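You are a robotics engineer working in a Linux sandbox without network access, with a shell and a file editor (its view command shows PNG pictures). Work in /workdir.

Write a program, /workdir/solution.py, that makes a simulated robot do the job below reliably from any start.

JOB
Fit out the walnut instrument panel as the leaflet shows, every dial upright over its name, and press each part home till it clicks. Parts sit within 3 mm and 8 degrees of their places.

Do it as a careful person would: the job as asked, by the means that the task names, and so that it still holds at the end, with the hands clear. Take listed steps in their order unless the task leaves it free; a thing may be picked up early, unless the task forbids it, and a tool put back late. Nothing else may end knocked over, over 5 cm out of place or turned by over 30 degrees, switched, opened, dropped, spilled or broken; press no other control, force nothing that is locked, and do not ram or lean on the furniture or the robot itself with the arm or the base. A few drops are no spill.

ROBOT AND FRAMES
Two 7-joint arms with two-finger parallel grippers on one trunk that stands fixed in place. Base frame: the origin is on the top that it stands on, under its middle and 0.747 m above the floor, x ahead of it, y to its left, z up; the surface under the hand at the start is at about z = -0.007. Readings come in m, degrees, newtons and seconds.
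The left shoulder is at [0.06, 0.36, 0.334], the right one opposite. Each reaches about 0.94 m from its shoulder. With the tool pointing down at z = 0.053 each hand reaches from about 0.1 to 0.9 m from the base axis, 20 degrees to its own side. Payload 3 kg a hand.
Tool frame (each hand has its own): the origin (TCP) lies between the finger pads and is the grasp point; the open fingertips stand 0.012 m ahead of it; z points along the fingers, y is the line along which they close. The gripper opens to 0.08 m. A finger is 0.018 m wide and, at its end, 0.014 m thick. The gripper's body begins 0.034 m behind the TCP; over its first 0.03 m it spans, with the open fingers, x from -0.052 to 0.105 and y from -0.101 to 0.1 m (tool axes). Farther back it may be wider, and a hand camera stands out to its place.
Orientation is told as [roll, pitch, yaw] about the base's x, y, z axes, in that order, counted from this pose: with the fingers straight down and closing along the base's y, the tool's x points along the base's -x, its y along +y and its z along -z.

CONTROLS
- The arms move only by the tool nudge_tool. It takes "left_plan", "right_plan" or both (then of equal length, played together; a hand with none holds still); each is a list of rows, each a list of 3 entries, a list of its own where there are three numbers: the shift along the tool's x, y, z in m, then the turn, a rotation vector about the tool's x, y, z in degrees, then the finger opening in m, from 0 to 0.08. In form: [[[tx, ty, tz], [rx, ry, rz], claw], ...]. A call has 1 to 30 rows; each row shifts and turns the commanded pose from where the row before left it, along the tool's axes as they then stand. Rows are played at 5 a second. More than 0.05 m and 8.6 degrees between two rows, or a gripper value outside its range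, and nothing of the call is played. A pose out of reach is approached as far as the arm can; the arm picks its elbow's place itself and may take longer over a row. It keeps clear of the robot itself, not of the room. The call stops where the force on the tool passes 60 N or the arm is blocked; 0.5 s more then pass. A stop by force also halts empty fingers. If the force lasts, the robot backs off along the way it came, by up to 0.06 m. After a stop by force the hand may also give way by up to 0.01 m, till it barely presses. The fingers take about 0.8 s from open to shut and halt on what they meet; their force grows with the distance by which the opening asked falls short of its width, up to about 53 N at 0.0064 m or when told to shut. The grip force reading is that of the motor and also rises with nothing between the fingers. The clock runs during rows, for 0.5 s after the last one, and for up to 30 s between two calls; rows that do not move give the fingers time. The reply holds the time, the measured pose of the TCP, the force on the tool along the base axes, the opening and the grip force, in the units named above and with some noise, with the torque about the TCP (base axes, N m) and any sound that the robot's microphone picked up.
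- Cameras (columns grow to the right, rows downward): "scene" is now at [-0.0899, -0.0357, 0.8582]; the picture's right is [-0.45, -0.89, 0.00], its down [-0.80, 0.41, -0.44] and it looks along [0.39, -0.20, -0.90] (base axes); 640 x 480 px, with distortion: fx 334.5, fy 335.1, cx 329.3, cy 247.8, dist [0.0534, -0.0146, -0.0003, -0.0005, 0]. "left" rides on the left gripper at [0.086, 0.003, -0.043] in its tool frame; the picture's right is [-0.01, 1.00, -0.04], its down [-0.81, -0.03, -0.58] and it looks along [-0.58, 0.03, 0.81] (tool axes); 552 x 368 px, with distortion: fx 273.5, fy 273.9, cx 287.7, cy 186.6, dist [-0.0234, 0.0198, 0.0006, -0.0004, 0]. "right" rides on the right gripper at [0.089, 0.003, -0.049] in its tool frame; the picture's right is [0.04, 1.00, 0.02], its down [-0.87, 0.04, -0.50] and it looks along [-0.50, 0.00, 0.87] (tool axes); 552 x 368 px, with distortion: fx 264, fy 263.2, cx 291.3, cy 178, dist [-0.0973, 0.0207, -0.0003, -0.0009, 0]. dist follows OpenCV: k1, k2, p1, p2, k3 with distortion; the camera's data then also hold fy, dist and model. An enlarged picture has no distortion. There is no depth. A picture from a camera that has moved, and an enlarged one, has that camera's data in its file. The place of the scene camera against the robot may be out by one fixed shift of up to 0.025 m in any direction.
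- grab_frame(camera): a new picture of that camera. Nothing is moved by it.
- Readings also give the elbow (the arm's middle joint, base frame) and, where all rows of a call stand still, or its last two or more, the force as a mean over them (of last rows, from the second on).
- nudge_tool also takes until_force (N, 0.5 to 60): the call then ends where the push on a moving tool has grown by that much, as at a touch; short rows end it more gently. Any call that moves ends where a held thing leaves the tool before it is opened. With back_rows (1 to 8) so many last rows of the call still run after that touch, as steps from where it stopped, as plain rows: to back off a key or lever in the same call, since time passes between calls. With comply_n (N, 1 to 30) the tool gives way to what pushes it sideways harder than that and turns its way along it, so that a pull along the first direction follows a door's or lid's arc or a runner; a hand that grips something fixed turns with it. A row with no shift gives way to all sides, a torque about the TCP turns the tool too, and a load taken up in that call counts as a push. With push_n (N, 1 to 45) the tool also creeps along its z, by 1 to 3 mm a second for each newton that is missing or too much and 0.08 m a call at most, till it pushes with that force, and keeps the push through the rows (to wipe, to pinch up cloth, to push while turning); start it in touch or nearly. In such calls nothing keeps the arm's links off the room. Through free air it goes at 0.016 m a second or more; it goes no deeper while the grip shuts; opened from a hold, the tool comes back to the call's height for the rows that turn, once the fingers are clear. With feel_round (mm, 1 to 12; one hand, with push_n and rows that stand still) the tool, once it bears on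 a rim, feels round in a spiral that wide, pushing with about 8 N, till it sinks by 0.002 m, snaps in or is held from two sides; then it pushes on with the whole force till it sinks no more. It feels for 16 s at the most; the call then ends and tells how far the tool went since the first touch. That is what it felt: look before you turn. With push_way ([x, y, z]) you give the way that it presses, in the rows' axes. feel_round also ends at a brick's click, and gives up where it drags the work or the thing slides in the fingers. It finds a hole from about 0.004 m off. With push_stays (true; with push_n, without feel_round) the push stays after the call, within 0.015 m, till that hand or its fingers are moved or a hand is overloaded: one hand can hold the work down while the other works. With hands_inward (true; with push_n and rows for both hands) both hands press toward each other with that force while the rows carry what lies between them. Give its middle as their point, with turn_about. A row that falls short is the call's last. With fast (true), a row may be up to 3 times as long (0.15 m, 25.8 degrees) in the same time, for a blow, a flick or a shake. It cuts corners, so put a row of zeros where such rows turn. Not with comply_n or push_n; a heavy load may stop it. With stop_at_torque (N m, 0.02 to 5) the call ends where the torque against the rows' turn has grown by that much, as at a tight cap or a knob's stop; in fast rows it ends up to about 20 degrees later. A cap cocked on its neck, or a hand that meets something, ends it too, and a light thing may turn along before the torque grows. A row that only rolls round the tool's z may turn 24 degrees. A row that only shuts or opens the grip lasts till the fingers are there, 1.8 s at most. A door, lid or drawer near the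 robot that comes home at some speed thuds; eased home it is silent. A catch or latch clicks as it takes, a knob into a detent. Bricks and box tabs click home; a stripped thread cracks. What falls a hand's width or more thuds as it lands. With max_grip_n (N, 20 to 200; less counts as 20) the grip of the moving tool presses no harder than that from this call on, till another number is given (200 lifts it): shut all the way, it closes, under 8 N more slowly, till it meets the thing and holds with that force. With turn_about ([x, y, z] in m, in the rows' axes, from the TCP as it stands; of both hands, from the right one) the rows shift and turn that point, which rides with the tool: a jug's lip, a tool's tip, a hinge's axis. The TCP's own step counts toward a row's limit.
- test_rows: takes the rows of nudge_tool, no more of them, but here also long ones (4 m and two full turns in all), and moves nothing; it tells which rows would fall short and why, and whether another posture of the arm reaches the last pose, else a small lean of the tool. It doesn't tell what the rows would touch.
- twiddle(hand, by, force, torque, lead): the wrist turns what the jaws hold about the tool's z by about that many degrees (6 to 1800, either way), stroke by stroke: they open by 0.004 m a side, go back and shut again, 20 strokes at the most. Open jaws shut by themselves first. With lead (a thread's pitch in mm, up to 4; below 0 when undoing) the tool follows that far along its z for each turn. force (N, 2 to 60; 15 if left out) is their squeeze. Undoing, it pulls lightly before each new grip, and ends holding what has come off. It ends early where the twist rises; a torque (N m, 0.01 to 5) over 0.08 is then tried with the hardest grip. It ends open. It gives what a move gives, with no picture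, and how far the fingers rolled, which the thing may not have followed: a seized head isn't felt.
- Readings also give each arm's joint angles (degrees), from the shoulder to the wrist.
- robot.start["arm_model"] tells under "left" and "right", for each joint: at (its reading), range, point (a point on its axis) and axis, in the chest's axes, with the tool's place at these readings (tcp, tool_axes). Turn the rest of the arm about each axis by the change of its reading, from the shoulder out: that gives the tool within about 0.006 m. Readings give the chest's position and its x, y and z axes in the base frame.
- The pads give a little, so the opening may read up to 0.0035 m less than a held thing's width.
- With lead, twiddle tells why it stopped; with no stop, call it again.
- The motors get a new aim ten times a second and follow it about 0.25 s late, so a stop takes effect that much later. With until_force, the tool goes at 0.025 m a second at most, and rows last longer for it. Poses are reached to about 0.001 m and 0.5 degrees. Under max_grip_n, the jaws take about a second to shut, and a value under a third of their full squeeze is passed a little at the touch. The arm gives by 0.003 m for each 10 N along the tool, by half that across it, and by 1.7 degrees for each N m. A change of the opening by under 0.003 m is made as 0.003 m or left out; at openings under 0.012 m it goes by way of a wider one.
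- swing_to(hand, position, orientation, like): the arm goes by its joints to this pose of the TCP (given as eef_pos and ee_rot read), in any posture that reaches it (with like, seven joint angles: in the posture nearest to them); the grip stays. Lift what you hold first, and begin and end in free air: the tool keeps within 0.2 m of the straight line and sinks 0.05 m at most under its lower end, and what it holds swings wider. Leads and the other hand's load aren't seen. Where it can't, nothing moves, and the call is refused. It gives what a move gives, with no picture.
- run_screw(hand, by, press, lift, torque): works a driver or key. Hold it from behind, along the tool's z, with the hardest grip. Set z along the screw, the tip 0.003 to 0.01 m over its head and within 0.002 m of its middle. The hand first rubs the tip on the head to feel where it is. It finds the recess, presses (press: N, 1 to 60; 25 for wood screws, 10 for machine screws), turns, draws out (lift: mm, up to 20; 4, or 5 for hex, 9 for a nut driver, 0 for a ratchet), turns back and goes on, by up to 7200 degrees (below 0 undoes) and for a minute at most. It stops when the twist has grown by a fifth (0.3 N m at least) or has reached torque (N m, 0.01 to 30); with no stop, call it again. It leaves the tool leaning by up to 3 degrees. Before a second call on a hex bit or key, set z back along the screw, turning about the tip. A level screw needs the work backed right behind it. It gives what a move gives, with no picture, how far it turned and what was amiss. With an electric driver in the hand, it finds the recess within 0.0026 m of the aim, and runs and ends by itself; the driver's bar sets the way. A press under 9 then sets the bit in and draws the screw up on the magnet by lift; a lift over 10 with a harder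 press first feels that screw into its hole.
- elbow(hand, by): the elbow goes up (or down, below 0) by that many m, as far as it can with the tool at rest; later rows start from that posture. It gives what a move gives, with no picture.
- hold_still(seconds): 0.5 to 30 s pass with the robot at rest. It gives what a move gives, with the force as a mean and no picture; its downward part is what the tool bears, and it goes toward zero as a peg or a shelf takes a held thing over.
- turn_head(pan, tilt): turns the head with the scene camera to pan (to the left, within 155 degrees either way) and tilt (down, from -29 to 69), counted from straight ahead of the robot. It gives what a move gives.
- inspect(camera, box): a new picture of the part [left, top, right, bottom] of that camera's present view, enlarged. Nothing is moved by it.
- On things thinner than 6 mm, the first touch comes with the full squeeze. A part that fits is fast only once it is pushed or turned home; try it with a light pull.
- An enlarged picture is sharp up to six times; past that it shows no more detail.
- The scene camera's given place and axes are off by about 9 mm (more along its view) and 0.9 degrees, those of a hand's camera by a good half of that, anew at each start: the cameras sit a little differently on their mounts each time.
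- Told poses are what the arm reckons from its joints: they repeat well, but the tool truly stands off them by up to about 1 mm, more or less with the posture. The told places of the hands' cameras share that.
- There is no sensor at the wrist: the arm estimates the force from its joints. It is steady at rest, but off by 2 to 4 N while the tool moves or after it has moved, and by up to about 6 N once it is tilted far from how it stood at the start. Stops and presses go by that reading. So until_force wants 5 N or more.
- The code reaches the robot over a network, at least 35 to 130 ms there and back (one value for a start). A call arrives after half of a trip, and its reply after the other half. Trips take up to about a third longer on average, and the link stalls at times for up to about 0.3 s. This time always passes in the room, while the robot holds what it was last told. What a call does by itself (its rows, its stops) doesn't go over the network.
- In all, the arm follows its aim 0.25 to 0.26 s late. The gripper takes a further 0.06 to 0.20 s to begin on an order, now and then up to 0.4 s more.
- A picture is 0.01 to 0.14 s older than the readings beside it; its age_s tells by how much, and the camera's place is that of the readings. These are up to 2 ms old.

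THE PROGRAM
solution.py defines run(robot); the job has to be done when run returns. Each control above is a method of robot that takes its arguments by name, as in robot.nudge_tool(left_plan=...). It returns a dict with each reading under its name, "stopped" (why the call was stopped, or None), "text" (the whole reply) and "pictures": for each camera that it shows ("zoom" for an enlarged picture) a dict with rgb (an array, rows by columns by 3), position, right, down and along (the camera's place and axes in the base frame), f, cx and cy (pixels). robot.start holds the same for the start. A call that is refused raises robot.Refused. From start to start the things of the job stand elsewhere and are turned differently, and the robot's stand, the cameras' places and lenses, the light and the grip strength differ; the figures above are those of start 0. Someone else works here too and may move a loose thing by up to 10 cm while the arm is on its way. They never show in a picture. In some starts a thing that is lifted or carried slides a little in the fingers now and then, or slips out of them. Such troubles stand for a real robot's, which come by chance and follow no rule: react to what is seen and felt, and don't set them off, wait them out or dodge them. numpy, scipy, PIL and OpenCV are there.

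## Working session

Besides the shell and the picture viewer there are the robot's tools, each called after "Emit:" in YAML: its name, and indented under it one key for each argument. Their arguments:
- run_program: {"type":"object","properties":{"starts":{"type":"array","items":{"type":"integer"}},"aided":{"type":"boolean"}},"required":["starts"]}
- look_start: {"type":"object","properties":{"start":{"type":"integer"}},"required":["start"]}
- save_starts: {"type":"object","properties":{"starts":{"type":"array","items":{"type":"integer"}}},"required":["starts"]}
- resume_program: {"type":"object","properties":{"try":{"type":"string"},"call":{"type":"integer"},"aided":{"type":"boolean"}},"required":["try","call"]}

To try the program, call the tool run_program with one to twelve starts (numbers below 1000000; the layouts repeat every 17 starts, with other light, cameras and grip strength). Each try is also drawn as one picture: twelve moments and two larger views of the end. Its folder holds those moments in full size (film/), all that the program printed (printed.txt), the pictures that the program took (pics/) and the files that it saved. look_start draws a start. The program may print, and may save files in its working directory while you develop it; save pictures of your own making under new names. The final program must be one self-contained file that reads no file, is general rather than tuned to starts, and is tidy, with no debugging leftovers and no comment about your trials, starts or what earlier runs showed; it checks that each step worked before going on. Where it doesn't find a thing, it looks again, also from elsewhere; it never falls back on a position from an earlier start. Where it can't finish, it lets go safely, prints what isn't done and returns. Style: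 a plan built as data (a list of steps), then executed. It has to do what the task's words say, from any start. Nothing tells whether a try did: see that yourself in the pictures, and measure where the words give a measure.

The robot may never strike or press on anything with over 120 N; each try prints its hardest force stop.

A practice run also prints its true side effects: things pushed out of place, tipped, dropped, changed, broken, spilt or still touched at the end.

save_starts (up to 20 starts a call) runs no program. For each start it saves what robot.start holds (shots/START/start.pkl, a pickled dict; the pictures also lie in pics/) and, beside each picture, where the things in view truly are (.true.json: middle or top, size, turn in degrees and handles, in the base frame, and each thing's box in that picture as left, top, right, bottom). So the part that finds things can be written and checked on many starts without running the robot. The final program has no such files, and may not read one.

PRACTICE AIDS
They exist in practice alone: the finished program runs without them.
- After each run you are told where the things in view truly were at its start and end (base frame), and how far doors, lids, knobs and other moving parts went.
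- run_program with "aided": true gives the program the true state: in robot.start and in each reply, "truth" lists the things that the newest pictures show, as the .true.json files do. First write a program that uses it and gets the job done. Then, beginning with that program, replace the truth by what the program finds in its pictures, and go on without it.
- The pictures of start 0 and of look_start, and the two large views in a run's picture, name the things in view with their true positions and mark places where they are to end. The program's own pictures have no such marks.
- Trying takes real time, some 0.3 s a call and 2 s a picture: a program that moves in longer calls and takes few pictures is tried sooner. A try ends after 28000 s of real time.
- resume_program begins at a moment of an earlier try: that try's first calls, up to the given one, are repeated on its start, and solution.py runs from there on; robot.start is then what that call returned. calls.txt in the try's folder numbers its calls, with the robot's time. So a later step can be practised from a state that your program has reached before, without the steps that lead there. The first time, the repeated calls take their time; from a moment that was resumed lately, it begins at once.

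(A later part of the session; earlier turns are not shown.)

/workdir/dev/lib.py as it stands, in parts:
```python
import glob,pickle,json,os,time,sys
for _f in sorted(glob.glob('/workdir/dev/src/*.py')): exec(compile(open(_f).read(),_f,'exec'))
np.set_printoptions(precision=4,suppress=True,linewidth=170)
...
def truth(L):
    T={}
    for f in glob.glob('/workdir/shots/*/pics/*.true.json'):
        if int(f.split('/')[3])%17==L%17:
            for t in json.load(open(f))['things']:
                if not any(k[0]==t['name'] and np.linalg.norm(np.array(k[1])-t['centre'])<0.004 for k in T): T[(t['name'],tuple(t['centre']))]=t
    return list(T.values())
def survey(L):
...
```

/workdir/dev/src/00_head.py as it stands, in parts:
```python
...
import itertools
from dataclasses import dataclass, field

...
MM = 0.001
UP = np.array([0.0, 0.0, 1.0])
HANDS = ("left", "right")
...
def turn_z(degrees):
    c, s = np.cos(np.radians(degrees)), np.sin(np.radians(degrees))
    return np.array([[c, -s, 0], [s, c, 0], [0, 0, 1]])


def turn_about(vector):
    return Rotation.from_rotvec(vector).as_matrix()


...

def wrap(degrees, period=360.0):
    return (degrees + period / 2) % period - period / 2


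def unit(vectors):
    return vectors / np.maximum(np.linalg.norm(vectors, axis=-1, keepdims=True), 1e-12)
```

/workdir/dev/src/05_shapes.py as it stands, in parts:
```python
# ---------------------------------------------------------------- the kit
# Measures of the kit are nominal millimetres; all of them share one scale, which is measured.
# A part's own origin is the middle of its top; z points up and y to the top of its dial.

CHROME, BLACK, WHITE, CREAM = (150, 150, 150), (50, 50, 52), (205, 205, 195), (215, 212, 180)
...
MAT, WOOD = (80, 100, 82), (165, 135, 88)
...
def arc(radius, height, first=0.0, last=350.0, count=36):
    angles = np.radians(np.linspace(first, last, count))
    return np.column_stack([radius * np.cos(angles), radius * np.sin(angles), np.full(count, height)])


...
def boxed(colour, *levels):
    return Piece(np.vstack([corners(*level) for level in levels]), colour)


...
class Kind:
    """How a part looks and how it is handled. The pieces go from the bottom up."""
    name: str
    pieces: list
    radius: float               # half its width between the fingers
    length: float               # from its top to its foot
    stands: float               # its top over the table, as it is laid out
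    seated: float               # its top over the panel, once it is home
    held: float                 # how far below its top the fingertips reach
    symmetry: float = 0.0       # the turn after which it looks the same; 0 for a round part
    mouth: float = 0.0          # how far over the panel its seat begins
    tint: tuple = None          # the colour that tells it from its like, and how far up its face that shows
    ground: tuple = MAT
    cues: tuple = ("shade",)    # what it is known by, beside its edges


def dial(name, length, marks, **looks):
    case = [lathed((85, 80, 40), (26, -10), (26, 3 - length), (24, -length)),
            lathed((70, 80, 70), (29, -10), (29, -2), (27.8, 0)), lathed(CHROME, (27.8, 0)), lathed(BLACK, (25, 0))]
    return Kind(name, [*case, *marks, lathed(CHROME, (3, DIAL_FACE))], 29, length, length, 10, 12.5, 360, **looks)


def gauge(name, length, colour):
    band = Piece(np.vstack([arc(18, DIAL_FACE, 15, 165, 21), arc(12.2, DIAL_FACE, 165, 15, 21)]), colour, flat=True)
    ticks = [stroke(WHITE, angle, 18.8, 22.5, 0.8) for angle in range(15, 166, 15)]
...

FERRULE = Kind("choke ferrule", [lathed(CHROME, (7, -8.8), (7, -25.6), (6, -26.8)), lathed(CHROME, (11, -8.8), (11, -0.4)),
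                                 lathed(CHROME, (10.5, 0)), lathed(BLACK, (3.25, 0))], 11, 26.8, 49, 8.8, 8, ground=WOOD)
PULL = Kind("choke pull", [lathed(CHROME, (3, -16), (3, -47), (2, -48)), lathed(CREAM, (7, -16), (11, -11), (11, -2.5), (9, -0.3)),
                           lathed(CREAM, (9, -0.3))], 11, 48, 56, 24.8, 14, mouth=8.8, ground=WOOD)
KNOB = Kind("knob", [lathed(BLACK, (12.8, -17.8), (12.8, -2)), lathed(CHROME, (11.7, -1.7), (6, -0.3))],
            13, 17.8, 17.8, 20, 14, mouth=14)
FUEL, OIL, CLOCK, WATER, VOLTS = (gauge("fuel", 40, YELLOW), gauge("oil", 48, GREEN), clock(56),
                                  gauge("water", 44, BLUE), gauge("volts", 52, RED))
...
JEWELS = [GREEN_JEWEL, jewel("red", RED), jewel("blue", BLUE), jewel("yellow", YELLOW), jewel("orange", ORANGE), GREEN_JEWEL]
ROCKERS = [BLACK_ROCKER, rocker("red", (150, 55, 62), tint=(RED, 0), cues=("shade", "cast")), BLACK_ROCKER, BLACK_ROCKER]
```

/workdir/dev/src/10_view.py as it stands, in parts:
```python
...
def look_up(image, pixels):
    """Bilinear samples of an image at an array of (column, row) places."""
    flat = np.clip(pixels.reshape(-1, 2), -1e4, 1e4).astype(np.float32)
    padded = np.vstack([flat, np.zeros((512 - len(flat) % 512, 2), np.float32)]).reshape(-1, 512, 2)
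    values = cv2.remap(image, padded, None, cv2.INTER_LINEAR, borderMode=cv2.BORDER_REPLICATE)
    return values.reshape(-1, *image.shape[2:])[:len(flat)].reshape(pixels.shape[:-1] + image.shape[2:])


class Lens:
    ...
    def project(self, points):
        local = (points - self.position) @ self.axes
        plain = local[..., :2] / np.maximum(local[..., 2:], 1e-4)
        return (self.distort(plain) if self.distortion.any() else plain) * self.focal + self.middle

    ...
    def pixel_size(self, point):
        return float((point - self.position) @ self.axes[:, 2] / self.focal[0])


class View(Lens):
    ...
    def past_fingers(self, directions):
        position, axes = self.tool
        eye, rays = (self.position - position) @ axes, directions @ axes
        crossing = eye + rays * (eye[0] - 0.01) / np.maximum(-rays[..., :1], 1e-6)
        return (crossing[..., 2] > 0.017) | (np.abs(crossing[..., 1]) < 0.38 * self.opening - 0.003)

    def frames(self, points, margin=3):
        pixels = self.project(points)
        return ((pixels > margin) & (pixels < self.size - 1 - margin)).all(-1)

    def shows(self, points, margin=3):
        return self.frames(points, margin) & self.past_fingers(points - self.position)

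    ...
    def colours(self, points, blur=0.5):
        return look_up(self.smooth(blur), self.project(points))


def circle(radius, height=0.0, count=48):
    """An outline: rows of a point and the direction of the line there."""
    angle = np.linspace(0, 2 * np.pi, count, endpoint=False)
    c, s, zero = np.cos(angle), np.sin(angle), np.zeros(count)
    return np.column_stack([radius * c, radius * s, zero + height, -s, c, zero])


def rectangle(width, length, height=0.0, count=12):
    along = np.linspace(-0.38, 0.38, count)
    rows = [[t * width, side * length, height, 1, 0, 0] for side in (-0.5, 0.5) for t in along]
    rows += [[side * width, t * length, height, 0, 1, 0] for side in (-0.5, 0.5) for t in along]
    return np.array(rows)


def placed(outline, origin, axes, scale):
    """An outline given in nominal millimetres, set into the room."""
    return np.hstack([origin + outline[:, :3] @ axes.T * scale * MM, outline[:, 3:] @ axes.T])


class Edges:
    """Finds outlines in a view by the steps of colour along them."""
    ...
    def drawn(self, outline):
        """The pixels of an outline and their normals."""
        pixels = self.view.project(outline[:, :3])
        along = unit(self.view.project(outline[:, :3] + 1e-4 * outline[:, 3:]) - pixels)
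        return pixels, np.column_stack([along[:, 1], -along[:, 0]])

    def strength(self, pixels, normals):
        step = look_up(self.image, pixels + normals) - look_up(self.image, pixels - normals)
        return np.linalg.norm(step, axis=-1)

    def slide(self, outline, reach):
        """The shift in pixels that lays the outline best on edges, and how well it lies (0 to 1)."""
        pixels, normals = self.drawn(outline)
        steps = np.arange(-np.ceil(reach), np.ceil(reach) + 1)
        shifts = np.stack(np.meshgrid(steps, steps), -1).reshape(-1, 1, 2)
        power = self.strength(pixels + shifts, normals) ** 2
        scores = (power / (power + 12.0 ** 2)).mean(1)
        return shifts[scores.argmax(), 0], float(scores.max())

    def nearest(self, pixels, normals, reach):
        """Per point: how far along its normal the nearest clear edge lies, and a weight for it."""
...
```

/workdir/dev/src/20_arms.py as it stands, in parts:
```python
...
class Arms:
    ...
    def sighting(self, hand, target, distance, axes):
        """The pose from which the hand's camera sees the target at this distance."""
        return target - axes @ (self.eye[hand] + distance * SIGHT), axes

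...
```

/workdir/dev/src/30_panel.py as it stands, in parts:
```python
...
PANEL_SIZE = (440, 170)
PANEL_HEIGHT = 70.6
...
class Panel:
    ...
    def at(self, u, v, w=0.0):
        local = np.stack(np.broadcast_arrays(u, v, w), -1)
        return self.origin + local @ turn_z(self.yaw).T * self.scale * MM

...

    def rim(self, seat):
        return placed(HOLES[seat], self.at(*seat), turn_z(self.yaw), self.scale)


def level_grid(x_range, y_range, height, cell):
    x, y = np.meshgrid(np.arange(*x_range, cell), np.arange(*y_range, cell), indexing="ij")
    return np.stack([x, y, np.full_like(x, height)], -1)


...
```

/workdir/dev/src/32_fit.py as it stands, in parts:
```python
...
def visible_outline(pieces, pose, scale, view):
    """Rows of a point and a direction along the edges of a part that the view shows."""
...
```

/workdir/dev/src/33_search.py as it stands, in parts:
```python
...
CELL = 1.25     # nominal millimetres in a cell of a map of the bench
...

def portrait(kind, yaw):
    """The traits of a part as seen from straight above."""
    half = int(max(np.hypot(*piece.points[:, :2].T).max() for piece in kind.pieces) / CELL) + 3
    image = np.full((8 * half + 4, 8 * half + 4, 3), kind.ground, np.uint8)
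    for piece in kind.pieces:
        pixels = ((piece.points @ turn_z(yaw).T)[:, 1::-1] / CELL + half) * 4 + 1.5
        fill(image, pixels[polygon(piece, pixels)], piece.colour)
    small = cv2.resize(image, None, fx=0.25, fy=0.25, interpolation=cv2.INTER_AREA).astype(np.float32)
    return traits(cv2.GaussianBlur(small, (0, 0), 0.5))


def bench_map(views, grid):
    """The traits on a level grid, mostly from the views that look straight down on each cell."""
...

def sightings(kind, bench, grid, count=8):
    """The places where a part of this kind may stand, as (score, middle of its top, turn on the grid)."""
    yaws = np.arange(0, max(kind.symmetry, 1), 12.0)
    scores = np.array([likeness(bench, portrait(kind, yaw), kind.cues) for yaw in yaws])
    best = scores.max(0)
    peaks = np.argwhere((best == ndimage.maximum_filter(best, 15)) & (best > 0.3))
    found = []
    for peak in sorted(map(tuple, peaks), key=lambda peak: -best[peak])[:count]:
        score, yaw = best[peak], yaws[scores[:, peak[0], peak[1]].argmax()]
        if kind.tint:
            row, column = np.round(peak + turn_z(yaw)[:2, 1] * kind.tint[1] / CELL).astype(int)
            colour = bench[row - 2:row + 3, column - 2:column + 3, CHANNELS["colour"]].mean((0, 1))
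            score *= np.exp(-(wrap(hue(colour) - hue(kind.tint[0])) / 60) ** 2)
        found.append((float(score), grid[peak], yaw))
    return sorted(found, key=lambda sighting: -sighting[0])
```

View /workdir/v/a.png

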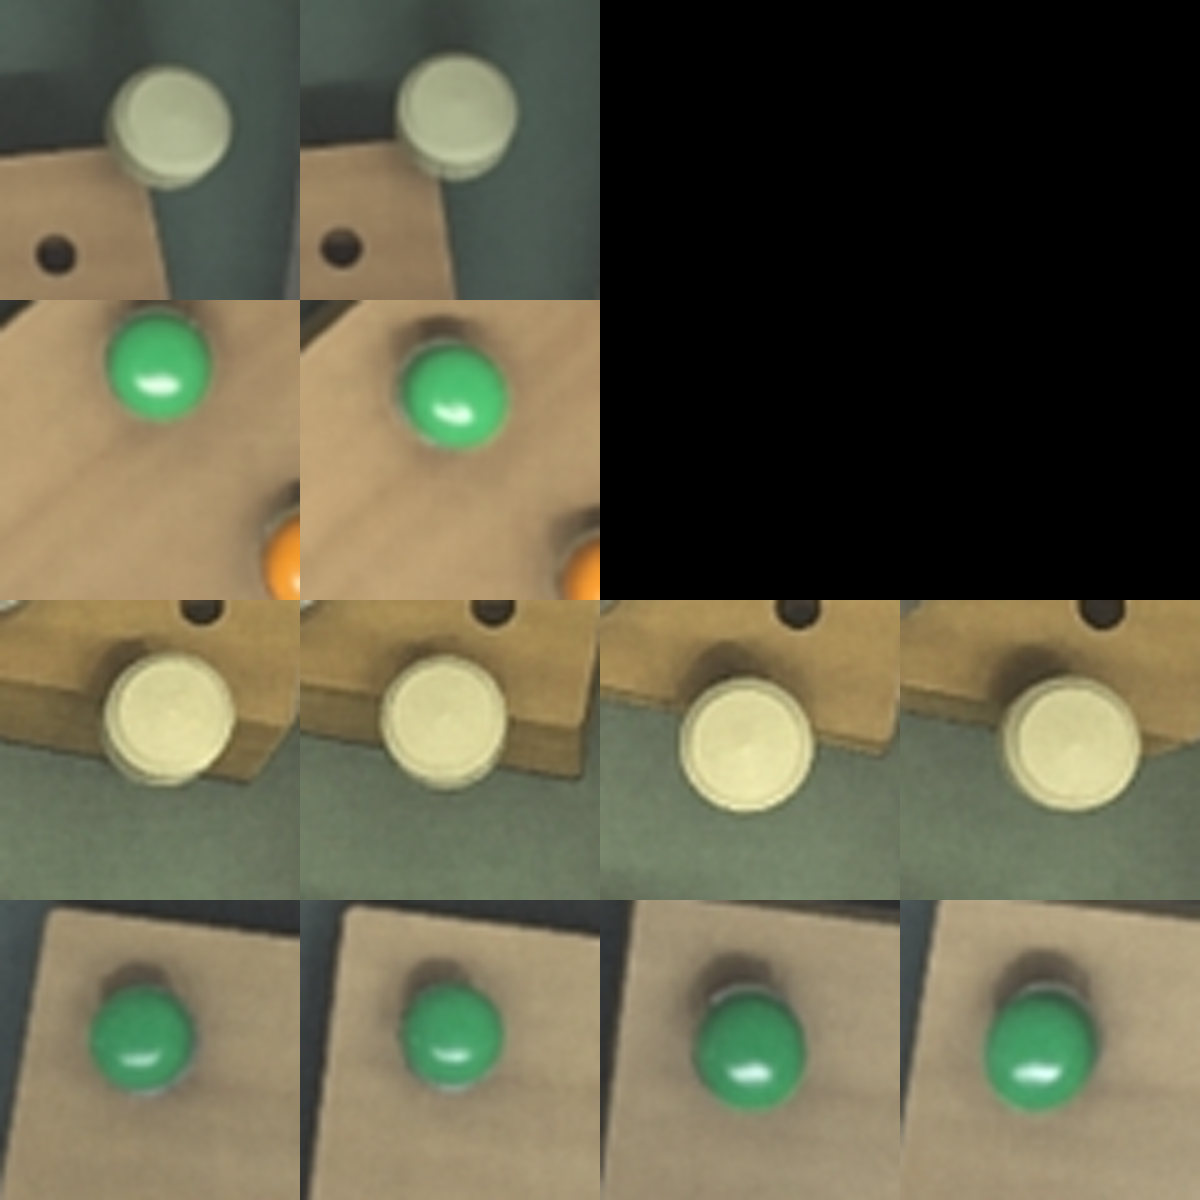

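```bash
cd /workdir
python3 - <<'E'
import re
def sub(f,a,b,n=1):
    s=open(f).read(); assert a in s,(f,a); open(f,'w').write(s.replace(a,b,n))
sub('dev/src/00_head.py','''def wrap(degrees''','''def moved(points, pose):
    return pose[0] + points @ pose[1].T


def composed(outer, inner):
    return moved(inner[0], outer), outer[1] @ inner[1]


def inverted(pose):
    return -pose[0] @ pose[1], pose[1].T


def spun(pose, degrees):
    return pose[0], pose[1] @ turn_z(degrees)


def apart(first, second):
    """The distance as seen from above."""
    return np.linalg.norm((first - second)[..., :2], axis=-1)


def bearing(vector):
    return np.degrees(np.arctan2(vector[..., 1], vector[..., 0]))


def wrap(degrees''')
sub('dev/src/00_head.py','from dataclasses import dataclass, field','from dataclasses import dataclass')
sub('dev/src/05_shapes.py','''    cues: tuple = ("shade",)    # what it is known by, beside its edges
''','''    cues: tuple = ("shade",)    # what it is known by, beside its edges

    @property
    def points(self):
        return np.vstack([piece.points for piece in self.pieces])

    @property
    def head(self):
        """The pieces that show when its stem is in a hole."""
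        return [piece for piece in self.pieces if piece.points[:, 2].min() > self.mouth - self.seated - 12]
''')
sub('dev/src/05_shapes.py','''ROCKERS = [BLACK''','''JEWEL_BLOCK, CHOKE_BLOCK = block("jewel", 130, 80, 28), block("choke", 80, 40, 40)
BLOCK_HOLES = {JEWEL_BLOCK: [(-45, 20, 0), (0, 20, 0), (45, 20, 0)], CHOKE_BLOCK: [(20, 0, 0)]}
BLOCK_HOLDS = {JEWEL_BLOCK: JEWELS, CHOKE_BLOCK: [FERRULE, PULL]}
ROCKERS = [BLACK''')
sub('dev/src/05_shapes.py','''FERRULE = Kind(''','''def block(name, width, length, height):
    return Kind(f"{name} block", [boxed(WOOD, (width, length, 0))], length / 2, height, height, 0, 0, 180)


FERRULE = Kind(''')
sub('dev/src/10_view.py','''        return self.frames(points, margin) & self.past_fingers(points - self.position)''','''        between = np.abs((points - self.tool[0]) @ self.tool[1][:, 1]) < self.opening / 2
        return self.frames(points, margin) & (between | self.past_fingers(points - self.position))''')
sub('dev/src/10_view.py','''        pixels = self.view.project(outline[:, :3])
        along = unit(self.view.project(outline[:, :3] + 1e-4 * outline[:, 3:]) - pixels)
        return pixels, np.column_stack([along[:, 1], -along[:, 0]])
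''','''        pixels = self.view.project(outline[..., :3])
        along = unit(self.view.project(outline[..., :3] + 1e-4 * outline[..., 3:]) - pixels)
        return pixels, along[..., ::-1] * [1, -1]
''')
sub('dev/src/10_view.py','''    def slide(self''','''    def support(self, pixels, normals):
        """How well a line lies on edges, from 0 to 1."""
        power = self.strength(pixels, normals) ** 2
        return (power / (power + 12.0 ** 2)).mean(-1)

    def slide(self''')
sub('dev/src/10_view.py','''        power = self.strength(pixels + shifts, normals) ** 2
        scores = (power / (power + 12.0 ** 2)).mean(1)
''','''        scores = self.support(pixels + shifts, normals)
''')
sub('dev/src/30_panel.py','''# Measures of the kit are nominal millimetres; all of them share one scale, which is measured.
''','')
E
cat >> dev/src/32_fit.py <<'E'
def measure(pieces, guess, scale, view, reach, frame=np.eye(3)):
    """The pose near the guess in which the pieces lie best on a view's edges, and the share of their outline found.

    `reach` tells how far the guess may be out: millimetres along the frame's axes, then degrees about them.
    """
    edges, reach = Edges(view, 1.2), np.array(reach, float)

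    def shifted(pose, change):
        return pose[0] + frame @ change[:3] * MM, turn_about(frame @ np.radians(change[3:])) @ pose[1]

    def traced(state):
        pose = shifted(guess, state)
        outline = visible_outline(pieces, pose, scale, view)
        return pose, outline[view.shows(outline[:, :3])]

    def scanned(state, spans, step):
        pose, outline = traced(state)
        outline = outline[::len(outline) // 250 + 1]
        local = np.hstack([moved(outline[:, :3], inverted(pose)) / MM, outline[:, 3:] @ pose[1]])
        changes = np.array(list(itertools.product(*(np.linspace(-span, span, 2 * int(span / step) + 1) * (span >= step)
                                                    for span in spans))))
        support = edges.support(*edges.drawn(np.array([placed(local, *shifted(pose, change), 1) for change in changes])))
        return state + changes[np.argmax(support - 0.02 * (((state + changes) / (reach + 1e-3)) ** 2).sum(1))]

    state = np.zeros(6)
    if len(traced(state)[1]) < 20:
        return guess, 0.0
    wide = reach * (reach >= 2)
    state = scanned(state, wide * [1, 1, 1, 0, 0, 0], max(1.5 * view.pixel_size(guess[0]) / MM, 0.3))
    state = scanned(state, wide * [0, 0, 0, 1, 1, 1], 1.0)
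    for pixel_reach in (6, 4, 3, 3):
        pose, outline = traced(state)
        pixels, normals = edges.drawn(outline)
        offsets, weights = edges.nearest(pixels, normals, pixel_reach)
        local = moved(outline[:, :3], inverted(pose))
        slopes = np.column_stack([((view.project(moved(local, shifted(pose, change))) - pixels) * normals).sum(1) / 0.01
                                  for change in 0.01 * np.eye(6)])
        prior, change = 1 / (reach / 6 + 1e-4) ** 2, np.zeros(6)
        for _ in range(4):
            trust = weights / (1 + ((offsets - slopes @ change) / (pixel_reach / 4)) ** 2)
            change = np.linalg.solve((slopes.T * trust) @ slopes + np.diag(prior), (slopes.T * trust) @ offsets - prior * state)
        state = state + change
    return shifted(guess, state), float(np.mean((weights > 0.15) & (np.abs(offsets - slopes @ change) < 1.5)))


E
cat >> dev/src/33_search.py <<'E'


@dataclass(eq=False)
class Part:
    kind: Kind
    pose: tuple     # the middle of its top, and its axes


def best_view(views, point):
    """The view that looks most steeply down on a point."""
    ring = point + arc(0.03, 0, count=8)
    return max(views, key=lambda view: view.shows(ring).mean() + unit(view.position - point)[2])


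def find_parts(kinds, views, panel, u_range, v_range):
    """The parts that stand in a region beside the panel, one for each entry of `kinds` as far as they are seen."""
    plane = level_grid(u_range, v_range, 0, CELL)
    seen = []
    for height in {kind.stands for kind in kinds}:
        grid = panel.at(plane[..., 0], plane[..., 1], height - 2 - PANEL_HEIGHT)
        bench = bench_map(views, grid)
        for kind in {kind for kind in kinds if kind.stands == height}:
            seen += [(score, Part(kind, (top + 2 * panel.scale * MM * UP, turn_z(panel.yaw + yaw))))
                     for score, top, yaw in sightings(kind, bench, grid) if not panel.covers(top, 10)]
    sites, scores, choices = [], np.zeros((len(kinds), len(seen))), {}
    for score, part in sorted(seen, key=lambda sighting: -sighting[0]):
        site = next((index for index, first in enumerate(sites)
                     if apart(first.pose[0], part.pose[0]) < max(first.kind.radius, part.kind.radius, 15) * MM), len(sites))
        sites += [part] * (site == len(sites))
        for row, kind in enumerate(kinds):
            if kind is part.kind and score > max(scores[row, site], 0.4):
                scores[row, site], choices[row, site] = score, part
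    parts = [choices[pair] for pair in zip(*linear_sum_assignment(-scores)) if pair in choices]
    for part in parts:
        reach = (2.5, 2.5, 0, 0, 0, 10 if part.kind.symmetry else 0)
        part.pose, _ = measure(part.kind.head, part.pose, panel.scale, best_view(views, part.pose[0]), reach)
    return parts


def find_blocks(parts, views, panel):
    """The wooden blocks in which these parts stand, by their outlines."""
    blocks = []
    for kind, holes in BLOCK_HOLES.items():
        tops = [np.r_[part.pose[0][:2], panel.table + kind.stands * panel.scale * MM]
                for part in parts if part.kind in BLOCK_HOLDS[kind]]
        if tops:
            view, outline = best_view(views, np.mean(tops, 0)), rectangle(*np.ptp(kind.points, axis=0)[:2])
            poses = [(top - axes @ hole * panel.scale * MM, axes)
                     for axes in map(turn_z, np.arange(0, 360, 1.5)) for top in tops for hole in holes]
            edges = Edges(view, 1.5)
            support = edges.support(*edges.drawn(np.array([placed(outline, *pose, panel.scale) for pose in poses])))
            blocks.append(Part(kind, poses[support.argmax()]))
    return blocks


E
python3 - <<'E'
def sub(f,a,b,n=1):
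    s=open(f).read(); assert a in s,(f,a); open(f,'w').write(s.replace(a,b,n))
sub('/workdir/dev/src/30_panel.py','''    def rim(self''','''    def covers(self, points, margin=0.0):
        return (np.abs(self.local(points)[..., :2]) < np.array(PANEL_SIZE) / 2 + margin).all(-1)

    def rim(self''')
sub('/workdir/dev/src/33_search.py','count=8):\n    """The places','count=14):\n    """The places')
E
cat >> dev/lib.py <<'E'
def sub(f,a,b,n=1):
    f='/workdir/dev/src/'+f; s=open(f).read(); assert a in s,(f,a); open(f,'w').write(s.replace(a,b,n))
def draw(v,pieces,pose,s,size=360,pad=25,k=2,gain=1.3,other=None):
    im=cv2.resize(np.clip(v.rgb*gain,0,255).astype(np.uint8),None,fx=k,fy=k,interpolation=cv2.INTER_CUBIC)
    for ps,col in ([(other,(0,255,255))] if other else [])+[(pose,(255,0,255))]:
        q=(v.project(visible_outline(pieces,ps,s,v)[:,:3])+.5)*k-.5
        for p in q: cv2.circle(im,tuple(np.round(p*16).astype(int)),20,col,-1,cv2.LINE_AA,4)
    a=np.maximum(q.min(0)-pad,0).astype(int); b=(q.max(0)+pad).astype(int)
    im=im[a[1]:b[1],a[0]:b[0]][::-1,::-1]
    f=size/max(im.shape[:2]); return cv2.resize(im,None,fx=f,fy=f,interpolation=cv2.INTER_AREA)
E
cat > dev/ed.py <<'E'
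def sub(f,a,b,n=1):
    f='/workdir/dev/src/'+f if not f.startswith('/') else f; s=open(f).read(); assert a in s,(f,a); open(f,'w').write(s.replace(a,b,n))
E
cat > dev/t12.py <<'E'
exec(open('/workdir/dev/lib.py').read())
K={'left':[FUEL,OIL,CLOCK,WATER,VOLTS,FERRULE,PULL],'right':JEWELS+ROCKERS+[KNOB,KNOB]}
N={'fuel gauge':'fuel','oil gauge':'oil','clock':'clock','water gauge':'water','volts gauge':'volt','choke ferrule':'ferrule','choke pull':'pull','knob':'knob','black rocker':'black d','red rocker':'red d'}
for L in range(17):
    d=survey(L);P=d['panel'];T=truth(L);t0=time.time(); out=[];all_=[]
    for h in HANDS:
        parts=find_parts(K[h],d['near'][h],P,(-540,-130) if h=='left' else (130,540),(-250,420))
        all_+=parts+find_blocks(parts,d['near'][h],P)
        for p in parts:
            key=N.get(p.kind.name,p.kind.name.split()[0]+' w'); tt=[t for t in T if key in t['name']]
            if not tt: out.append('?'); continue
            t=min(tt,key=lambda t:apart(p.pose[0],np.array(t['centre']))); e=apart(p.pose[0],np.array(t['centre']))*1000
            out.append('%.1f'%e+('/%d'%wrap(bearing(p.pose[1][:,0])-t['yaw'],90 if p.kind.symmetry==180 else 360) if p.kind.symmetry else '')+(p.kind.name if e>2.5 else ''))
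    print(L,len(all_),'%.0fs'%(time.time()-t0),' '.join(out),flush=True)
    pickle.dump([(p.kind.name,p.pose) for p in all_],open(f'/workdir/v/parts{L}.pkl','wb'))
E
python3 dev/t12.py
```

```text
0 21 10s 0.7/-4 0.6/-11 1.0/2 0.3/-2 0.5/2 0.3 0.9 0.5 0.4 0.1 2.0 0.6 0.6 0.6/0 0.4/0 0.4/0 0.9/0 103.0knob 0.5
1 21 10s 1.2/-3 0.6/2 0.9/3 1.0/3 1.0/3 ? 0.9 0.3 0.4 0.7 0.7 0.6 0.4 0.8/0 0.8/0 0.5/0 1.0/0 0.4 0.8
2 21 10s 0.9/-3 0.7/3 0.6/-2 0.7/3 0.2/2 ? 0.8 1.0 0.5 0.6 0.6 1.0 0.7 1.0/0 1.1/0 0.5/0 0.4/0 ? ?
3 21 10s 0.6/2 0.2/-4 0.2/-2 0.2/2 0.4/-2 0.4 1.2 1.2 1.1 0.4 0.4 1.7 0.2 0.9/0 0.8/0 0.2/0 1.0/0 0.1 100.1knob
4 21 10s 0.7/-2 0.6/-3 0.1/-3 0.4/2 0.7/-3 0.2 1.2 0.3 0.1 0.1 0.4 0.4 0.6 0.5/0 0.6/0 0.4/0 0.9/0 ? ?
5 21 9s 0.8/-4 0.7/-2 1.3/3 0.0/-2 1.0/-2 ? 1.1 0.4 0.9 0.5 0.2 1.1 1.1 0.0/0 0.6/0 0.8/1 1.0/-1 ? ?
6 21 9s 0.2/-2 0.5/-2 0.5/3 0.3/2 0.1/-2 0.2 0.6 0.4 0.6 0.6 1.3 0.3 0.6 0.5/0 0.6/0 0.8/0 0.5/0 ? ?
7 21 10s 0.4/-4 0.3/3 0.6/1 0.7/-2 0.6/2 ? 0.9 0.8 1.4 1.4 1.3 0.6 1.0 0.4/0 0.7/-1 0.7/0 0.5/0 ? ?
8 21 10s 0.9/-3 0.3/-3 0.7/3 1.0/-2 0.4/-3 0.1 1.7 0.8 0.9 0.3 1.1 1.0 0.5 0.6/0 1.1/0 0.5/0 0.5/0 0.4 119.0knob
9 21 9s 0.7/-3 1.1/-4 1.6/2 2.4/-3 1.2/2 0.8 0.8 0.7 0.5 0.4 1.7 1.0 1.3 1.1/0 0.5/0 1.0/-1 1.0/0 ? ?
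10 21 10s 0.7/3 0.9/3 0.9/3 0.7/-3 0.4/3 0.4 1.2 1.9 1.9 1.6 1.8 2.7orange jewel 1.4 1.4/0 0.9/0 1.3/0 1.0/0 0.7 187.8knob
11 19 10s 0.8/-4 0.7/-3 0.5/-3 0.3/-3 0.6/-3 0.7 1.7 12.9green jewel 16.3red jewel 15.8blue jewel 9.3yellow jewel 11.2orange jewel 9.6green jewel 17.1/-1black rocker 20.4/-2red rocker 125.2knob 14.3knob
12 21 10s 1.0/-3 0.4/3 0.8/2 0.6/-3 1.0/2 0.8 0.7 0.7 0.5 0.5 0.2 1.1 0.3 0.3/1 0.8/0 0.5/0 1.0/1 ? ?
13 21 10s 0.4/-4 0.2/-3 0.7/-2 0.8/2 0.5/-2 ? 1.5 1.6 1.5 1.8 1.5 2.4 0.9 0.5/0 1.7/0 1.2/0 1.5/-1 ? ?
14 21 9s 1.1/-2 1.2/-3 1.4/-2 0.9/1 1.0/-3 1.5 1.9 0.2 0.5 0.5 0.4 0.4 0.3 1.5/0 1.4/-1 0.5/0 1.1/-4 ? ?
15 21 9s 1.2/4 0.6/-3 0.4/4 1.2/2 0.6/2 1.2 1.0 0.9 0.3 0.6 0.8 1.4 1.3 0.4/0 1.3/0 0.8/0 0.6/1 0.7 66.0knob
16 21 10s 0.6/-1 0.9/2 0.1/3 1.1/1 0.6/-3 0.5 0.8 1.0 0.4 0.1 0.3 0.4 1.1 0.3/0 0.9/0 0.1/1 0.7/0 117.7knob 1.6
```

```bash
cd /workdir && python3 - <<'E'
exec(open('dev/ed.py').read())
sub('33_search.py','''def portrait(kind, yaw):
    """The traits of a part as seen from straight above."""
    half = int(max(np.hypot(*piece.points[:, :2].T).max() for piece in kind.pieces) / CELL) + 3
''','''def painted(kind, yaw):
    """A part as seen from straight above, with four pixels to a cell."""
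    half = int(np.hypot(*kind.points[:, :2].T).max() / CELL) + 3
''')
sub('33_search.py','''    small = cv2.resize(image, None, fx=0.25''','''    return image


def dial_turned(kind, pose, scale, view):
    """The pose of a dial turned so that its printing agrees with the view, and how well it agrees."""
    def detail(colours):
        light = ndimage.gaussian_filter1d(np.log(colours + 25.0), 1.5, axis=1, mode="wrap")
        return unit((light - ndimage.gaussian_filter1d(light, 60, axis=1, mode="wrap")).reshape(-1)).reshape(light.shape)

    rings = np.array([arc(radius, DIAL_FACE, 0, 359.5, 720) for radius in np.arange(7, 22.6, 0.5)])
    image = painted(kind, 0)
    printed = detail(look_up(cv2.GaussianBlur(image, (0, 0), 0.8), rings[..., 1::-1] * 4 / CELL + (len(image) - 1) / 2))
    seen = detail(view.colours(moved(rings * scale * MM, pose)))
    agreement = np.fft.irfft((np.fft.rfft(seen, axis=1) * np.fft.rfft(printed, axis=1).conj()).sum((0, 2)))
    return spun(pose, agreement.argmax() / 2), float(agreement.max())


def portrait(kind, yaw):
    small = cv2.resize(painted(kind, yaw), None, fx=0.25''')
sub('33_search.py','''        reach = (2.5, 2.5, 0, 0, 0, 10 if part.kind.symmetry else 0)
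        part.pose, _ = measure(part.kind.head, part.pose, panel.scale, best_view(views, part.pose[0]), reach)
    return parts
''','''        part.pose, _ = located(part, panel.scale, best_view(views, part.pose[0]), 2.5)
    return parts
''')
sub('33_search.py','''def best_view(''','''def located(part, scale, view, reach):
    """The true pose of a part that stands within `reach` millimetres of its supposed place, and how sure that is."""
    kind = part.kind
    pose, share = measure(kind.head, part.pose, scale, view, (reach, reach, 0, 0, 0, 10 * (kind.symmetry == 180)))
    if kind.symmetry == 360:
        pose, agreement = dial_turned(kind, pose, scale, view)
        share = min(share, agreement)
    return pose, share


def best_view(''')
E
sed -i 's#/%d.%wrap#/%.1f'"'"'%wrap#' dev/t12.py; python3 dev/t12.py | cut -c1-90
```

```text
0 21 10s 0.7/-0.9 0.4/0.6 1.0/0.1 0.3/-0.4 0.5/-0.4 0.3 0.9 0.5 0.4 0.1 2.0 0.6 0.6 0.6/-0
1 21 10s 1.4/-1.3 0.6/-0.3 0.9/0.2 1.0/0.2 1.0/0.2 ? 0.9 0.3 0.4 0.7 0.7 0.6 0.4 0.8/-0.7 
2 21 10s 0.9/-0.3 0.8/0.7 0.6/0.7 0.6/0.7 0.3/0.7 ? 0.8 1.0 0.5 0.6 0.6 1.0 0.7 1.0/0.8 1.
3 21 10s 0.8/-0.7 0.1/-0.7 0.2/0.3 0.3/0.3 0.4/-0.2 0.4 1.2 1.2 1.1 0.4 0.4 1.7 0.2 0.9/0.
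4 21 10s 0.8/0.4 0.6/-0.6 0.1/-0.1 0.4/-0.1 0.7/-0.1 0.2 1.2 0.3 0.1 0.1 0.4 0.4 0.6 0.5/0
5 21 10s 1.0/-1.5 0.7/0.0 1.3/0.0 0.0/0.0 1.0/0.5 ? 1.1 0.4 0.9 0.5 0.2 1.1 1.1 0.0/0.1 0.
6 21 10s 0.2/-0.2 0.6/-0.2 0.5/-0.2 0.4/-0.2 0.0/-0.2 0.2 0.6 0.4 0.6 0.6 1.3 0.3 0.6 0.5/
7 21 10s 0.5/-0.9 0.3/0.1 0.5/-0.9 0.7/-0.4 0.6/0.6 ? 0.9 0.8 1.4 1.4 1.3 0.6 1.0 0.4/-0.6
8 21 11s 0.9/-0.6 0.3/-0.1 0.6/0.4 1.0/-0.1 0.4/-0.6 0.1 1.7 0.8 0.9 0.3 1.1 1.0 0.5 0.6/-
9 21 10s 0.6/-1.1 1.2/-1.1 1.6/-0.6 2.4/-0.6 1.3/-0.1 0.8 0.8 0.7 0.5 0.4 1.7 1.0 1.3 1.1/
10 21 11s 0.7/-0.2 0.9/0.3 0.9/-0.2 0.7/-0.2 0.3/0.3 0.4 1.2 1.9 1.9 1.6 1.8 2.7orange jew
11 19 10s 0.8/-1.0 0.7/-0.5 0.5/0.0 0.3/-0.5 0.5/-0.5 0.7 1.7 12.9green jewel 16.3red jewe
12 21 11s 0.9/-0.0 0.5/0.5 0.8/-0.5 0.5/-0.5 1.0/-0.5 0.8 0.7 0.7 0.5 0.5 0.2 1.1 0.3 0.3/
13 21 10s 0.4/-1.1 0.2/-0.1 0.7/0.4 0.7/-0.1 0.5/0.4 ? 1.5 1.6 1.5 1.8 1.5 2.4 0.9 0.5/-0.
14 21 10s 1.2/-0.2 1.2/-0.2 1.4/0.3 1.0/-0.2 0.8/0.3 1.5 1.9 0.2 0.5 0.5 0.4 0.4 0.3 1.5/0
15 21 10s 1.0/-0.2 0.7/0.3 0.4/0.3 1.2/-0.2 0.7/-0.2 1.2 1.0 0.9 0.3 0.6 0.8 1.4 1.3 0.4/0
16 21 10s 0.7/0.5 0.9/-0.0 0.1/-0.0 1.0/-1.0 0.7/-0.5 0.5 0.8 1.0 0.4 0.1 0.3 0.4 1.1 0.3/
```

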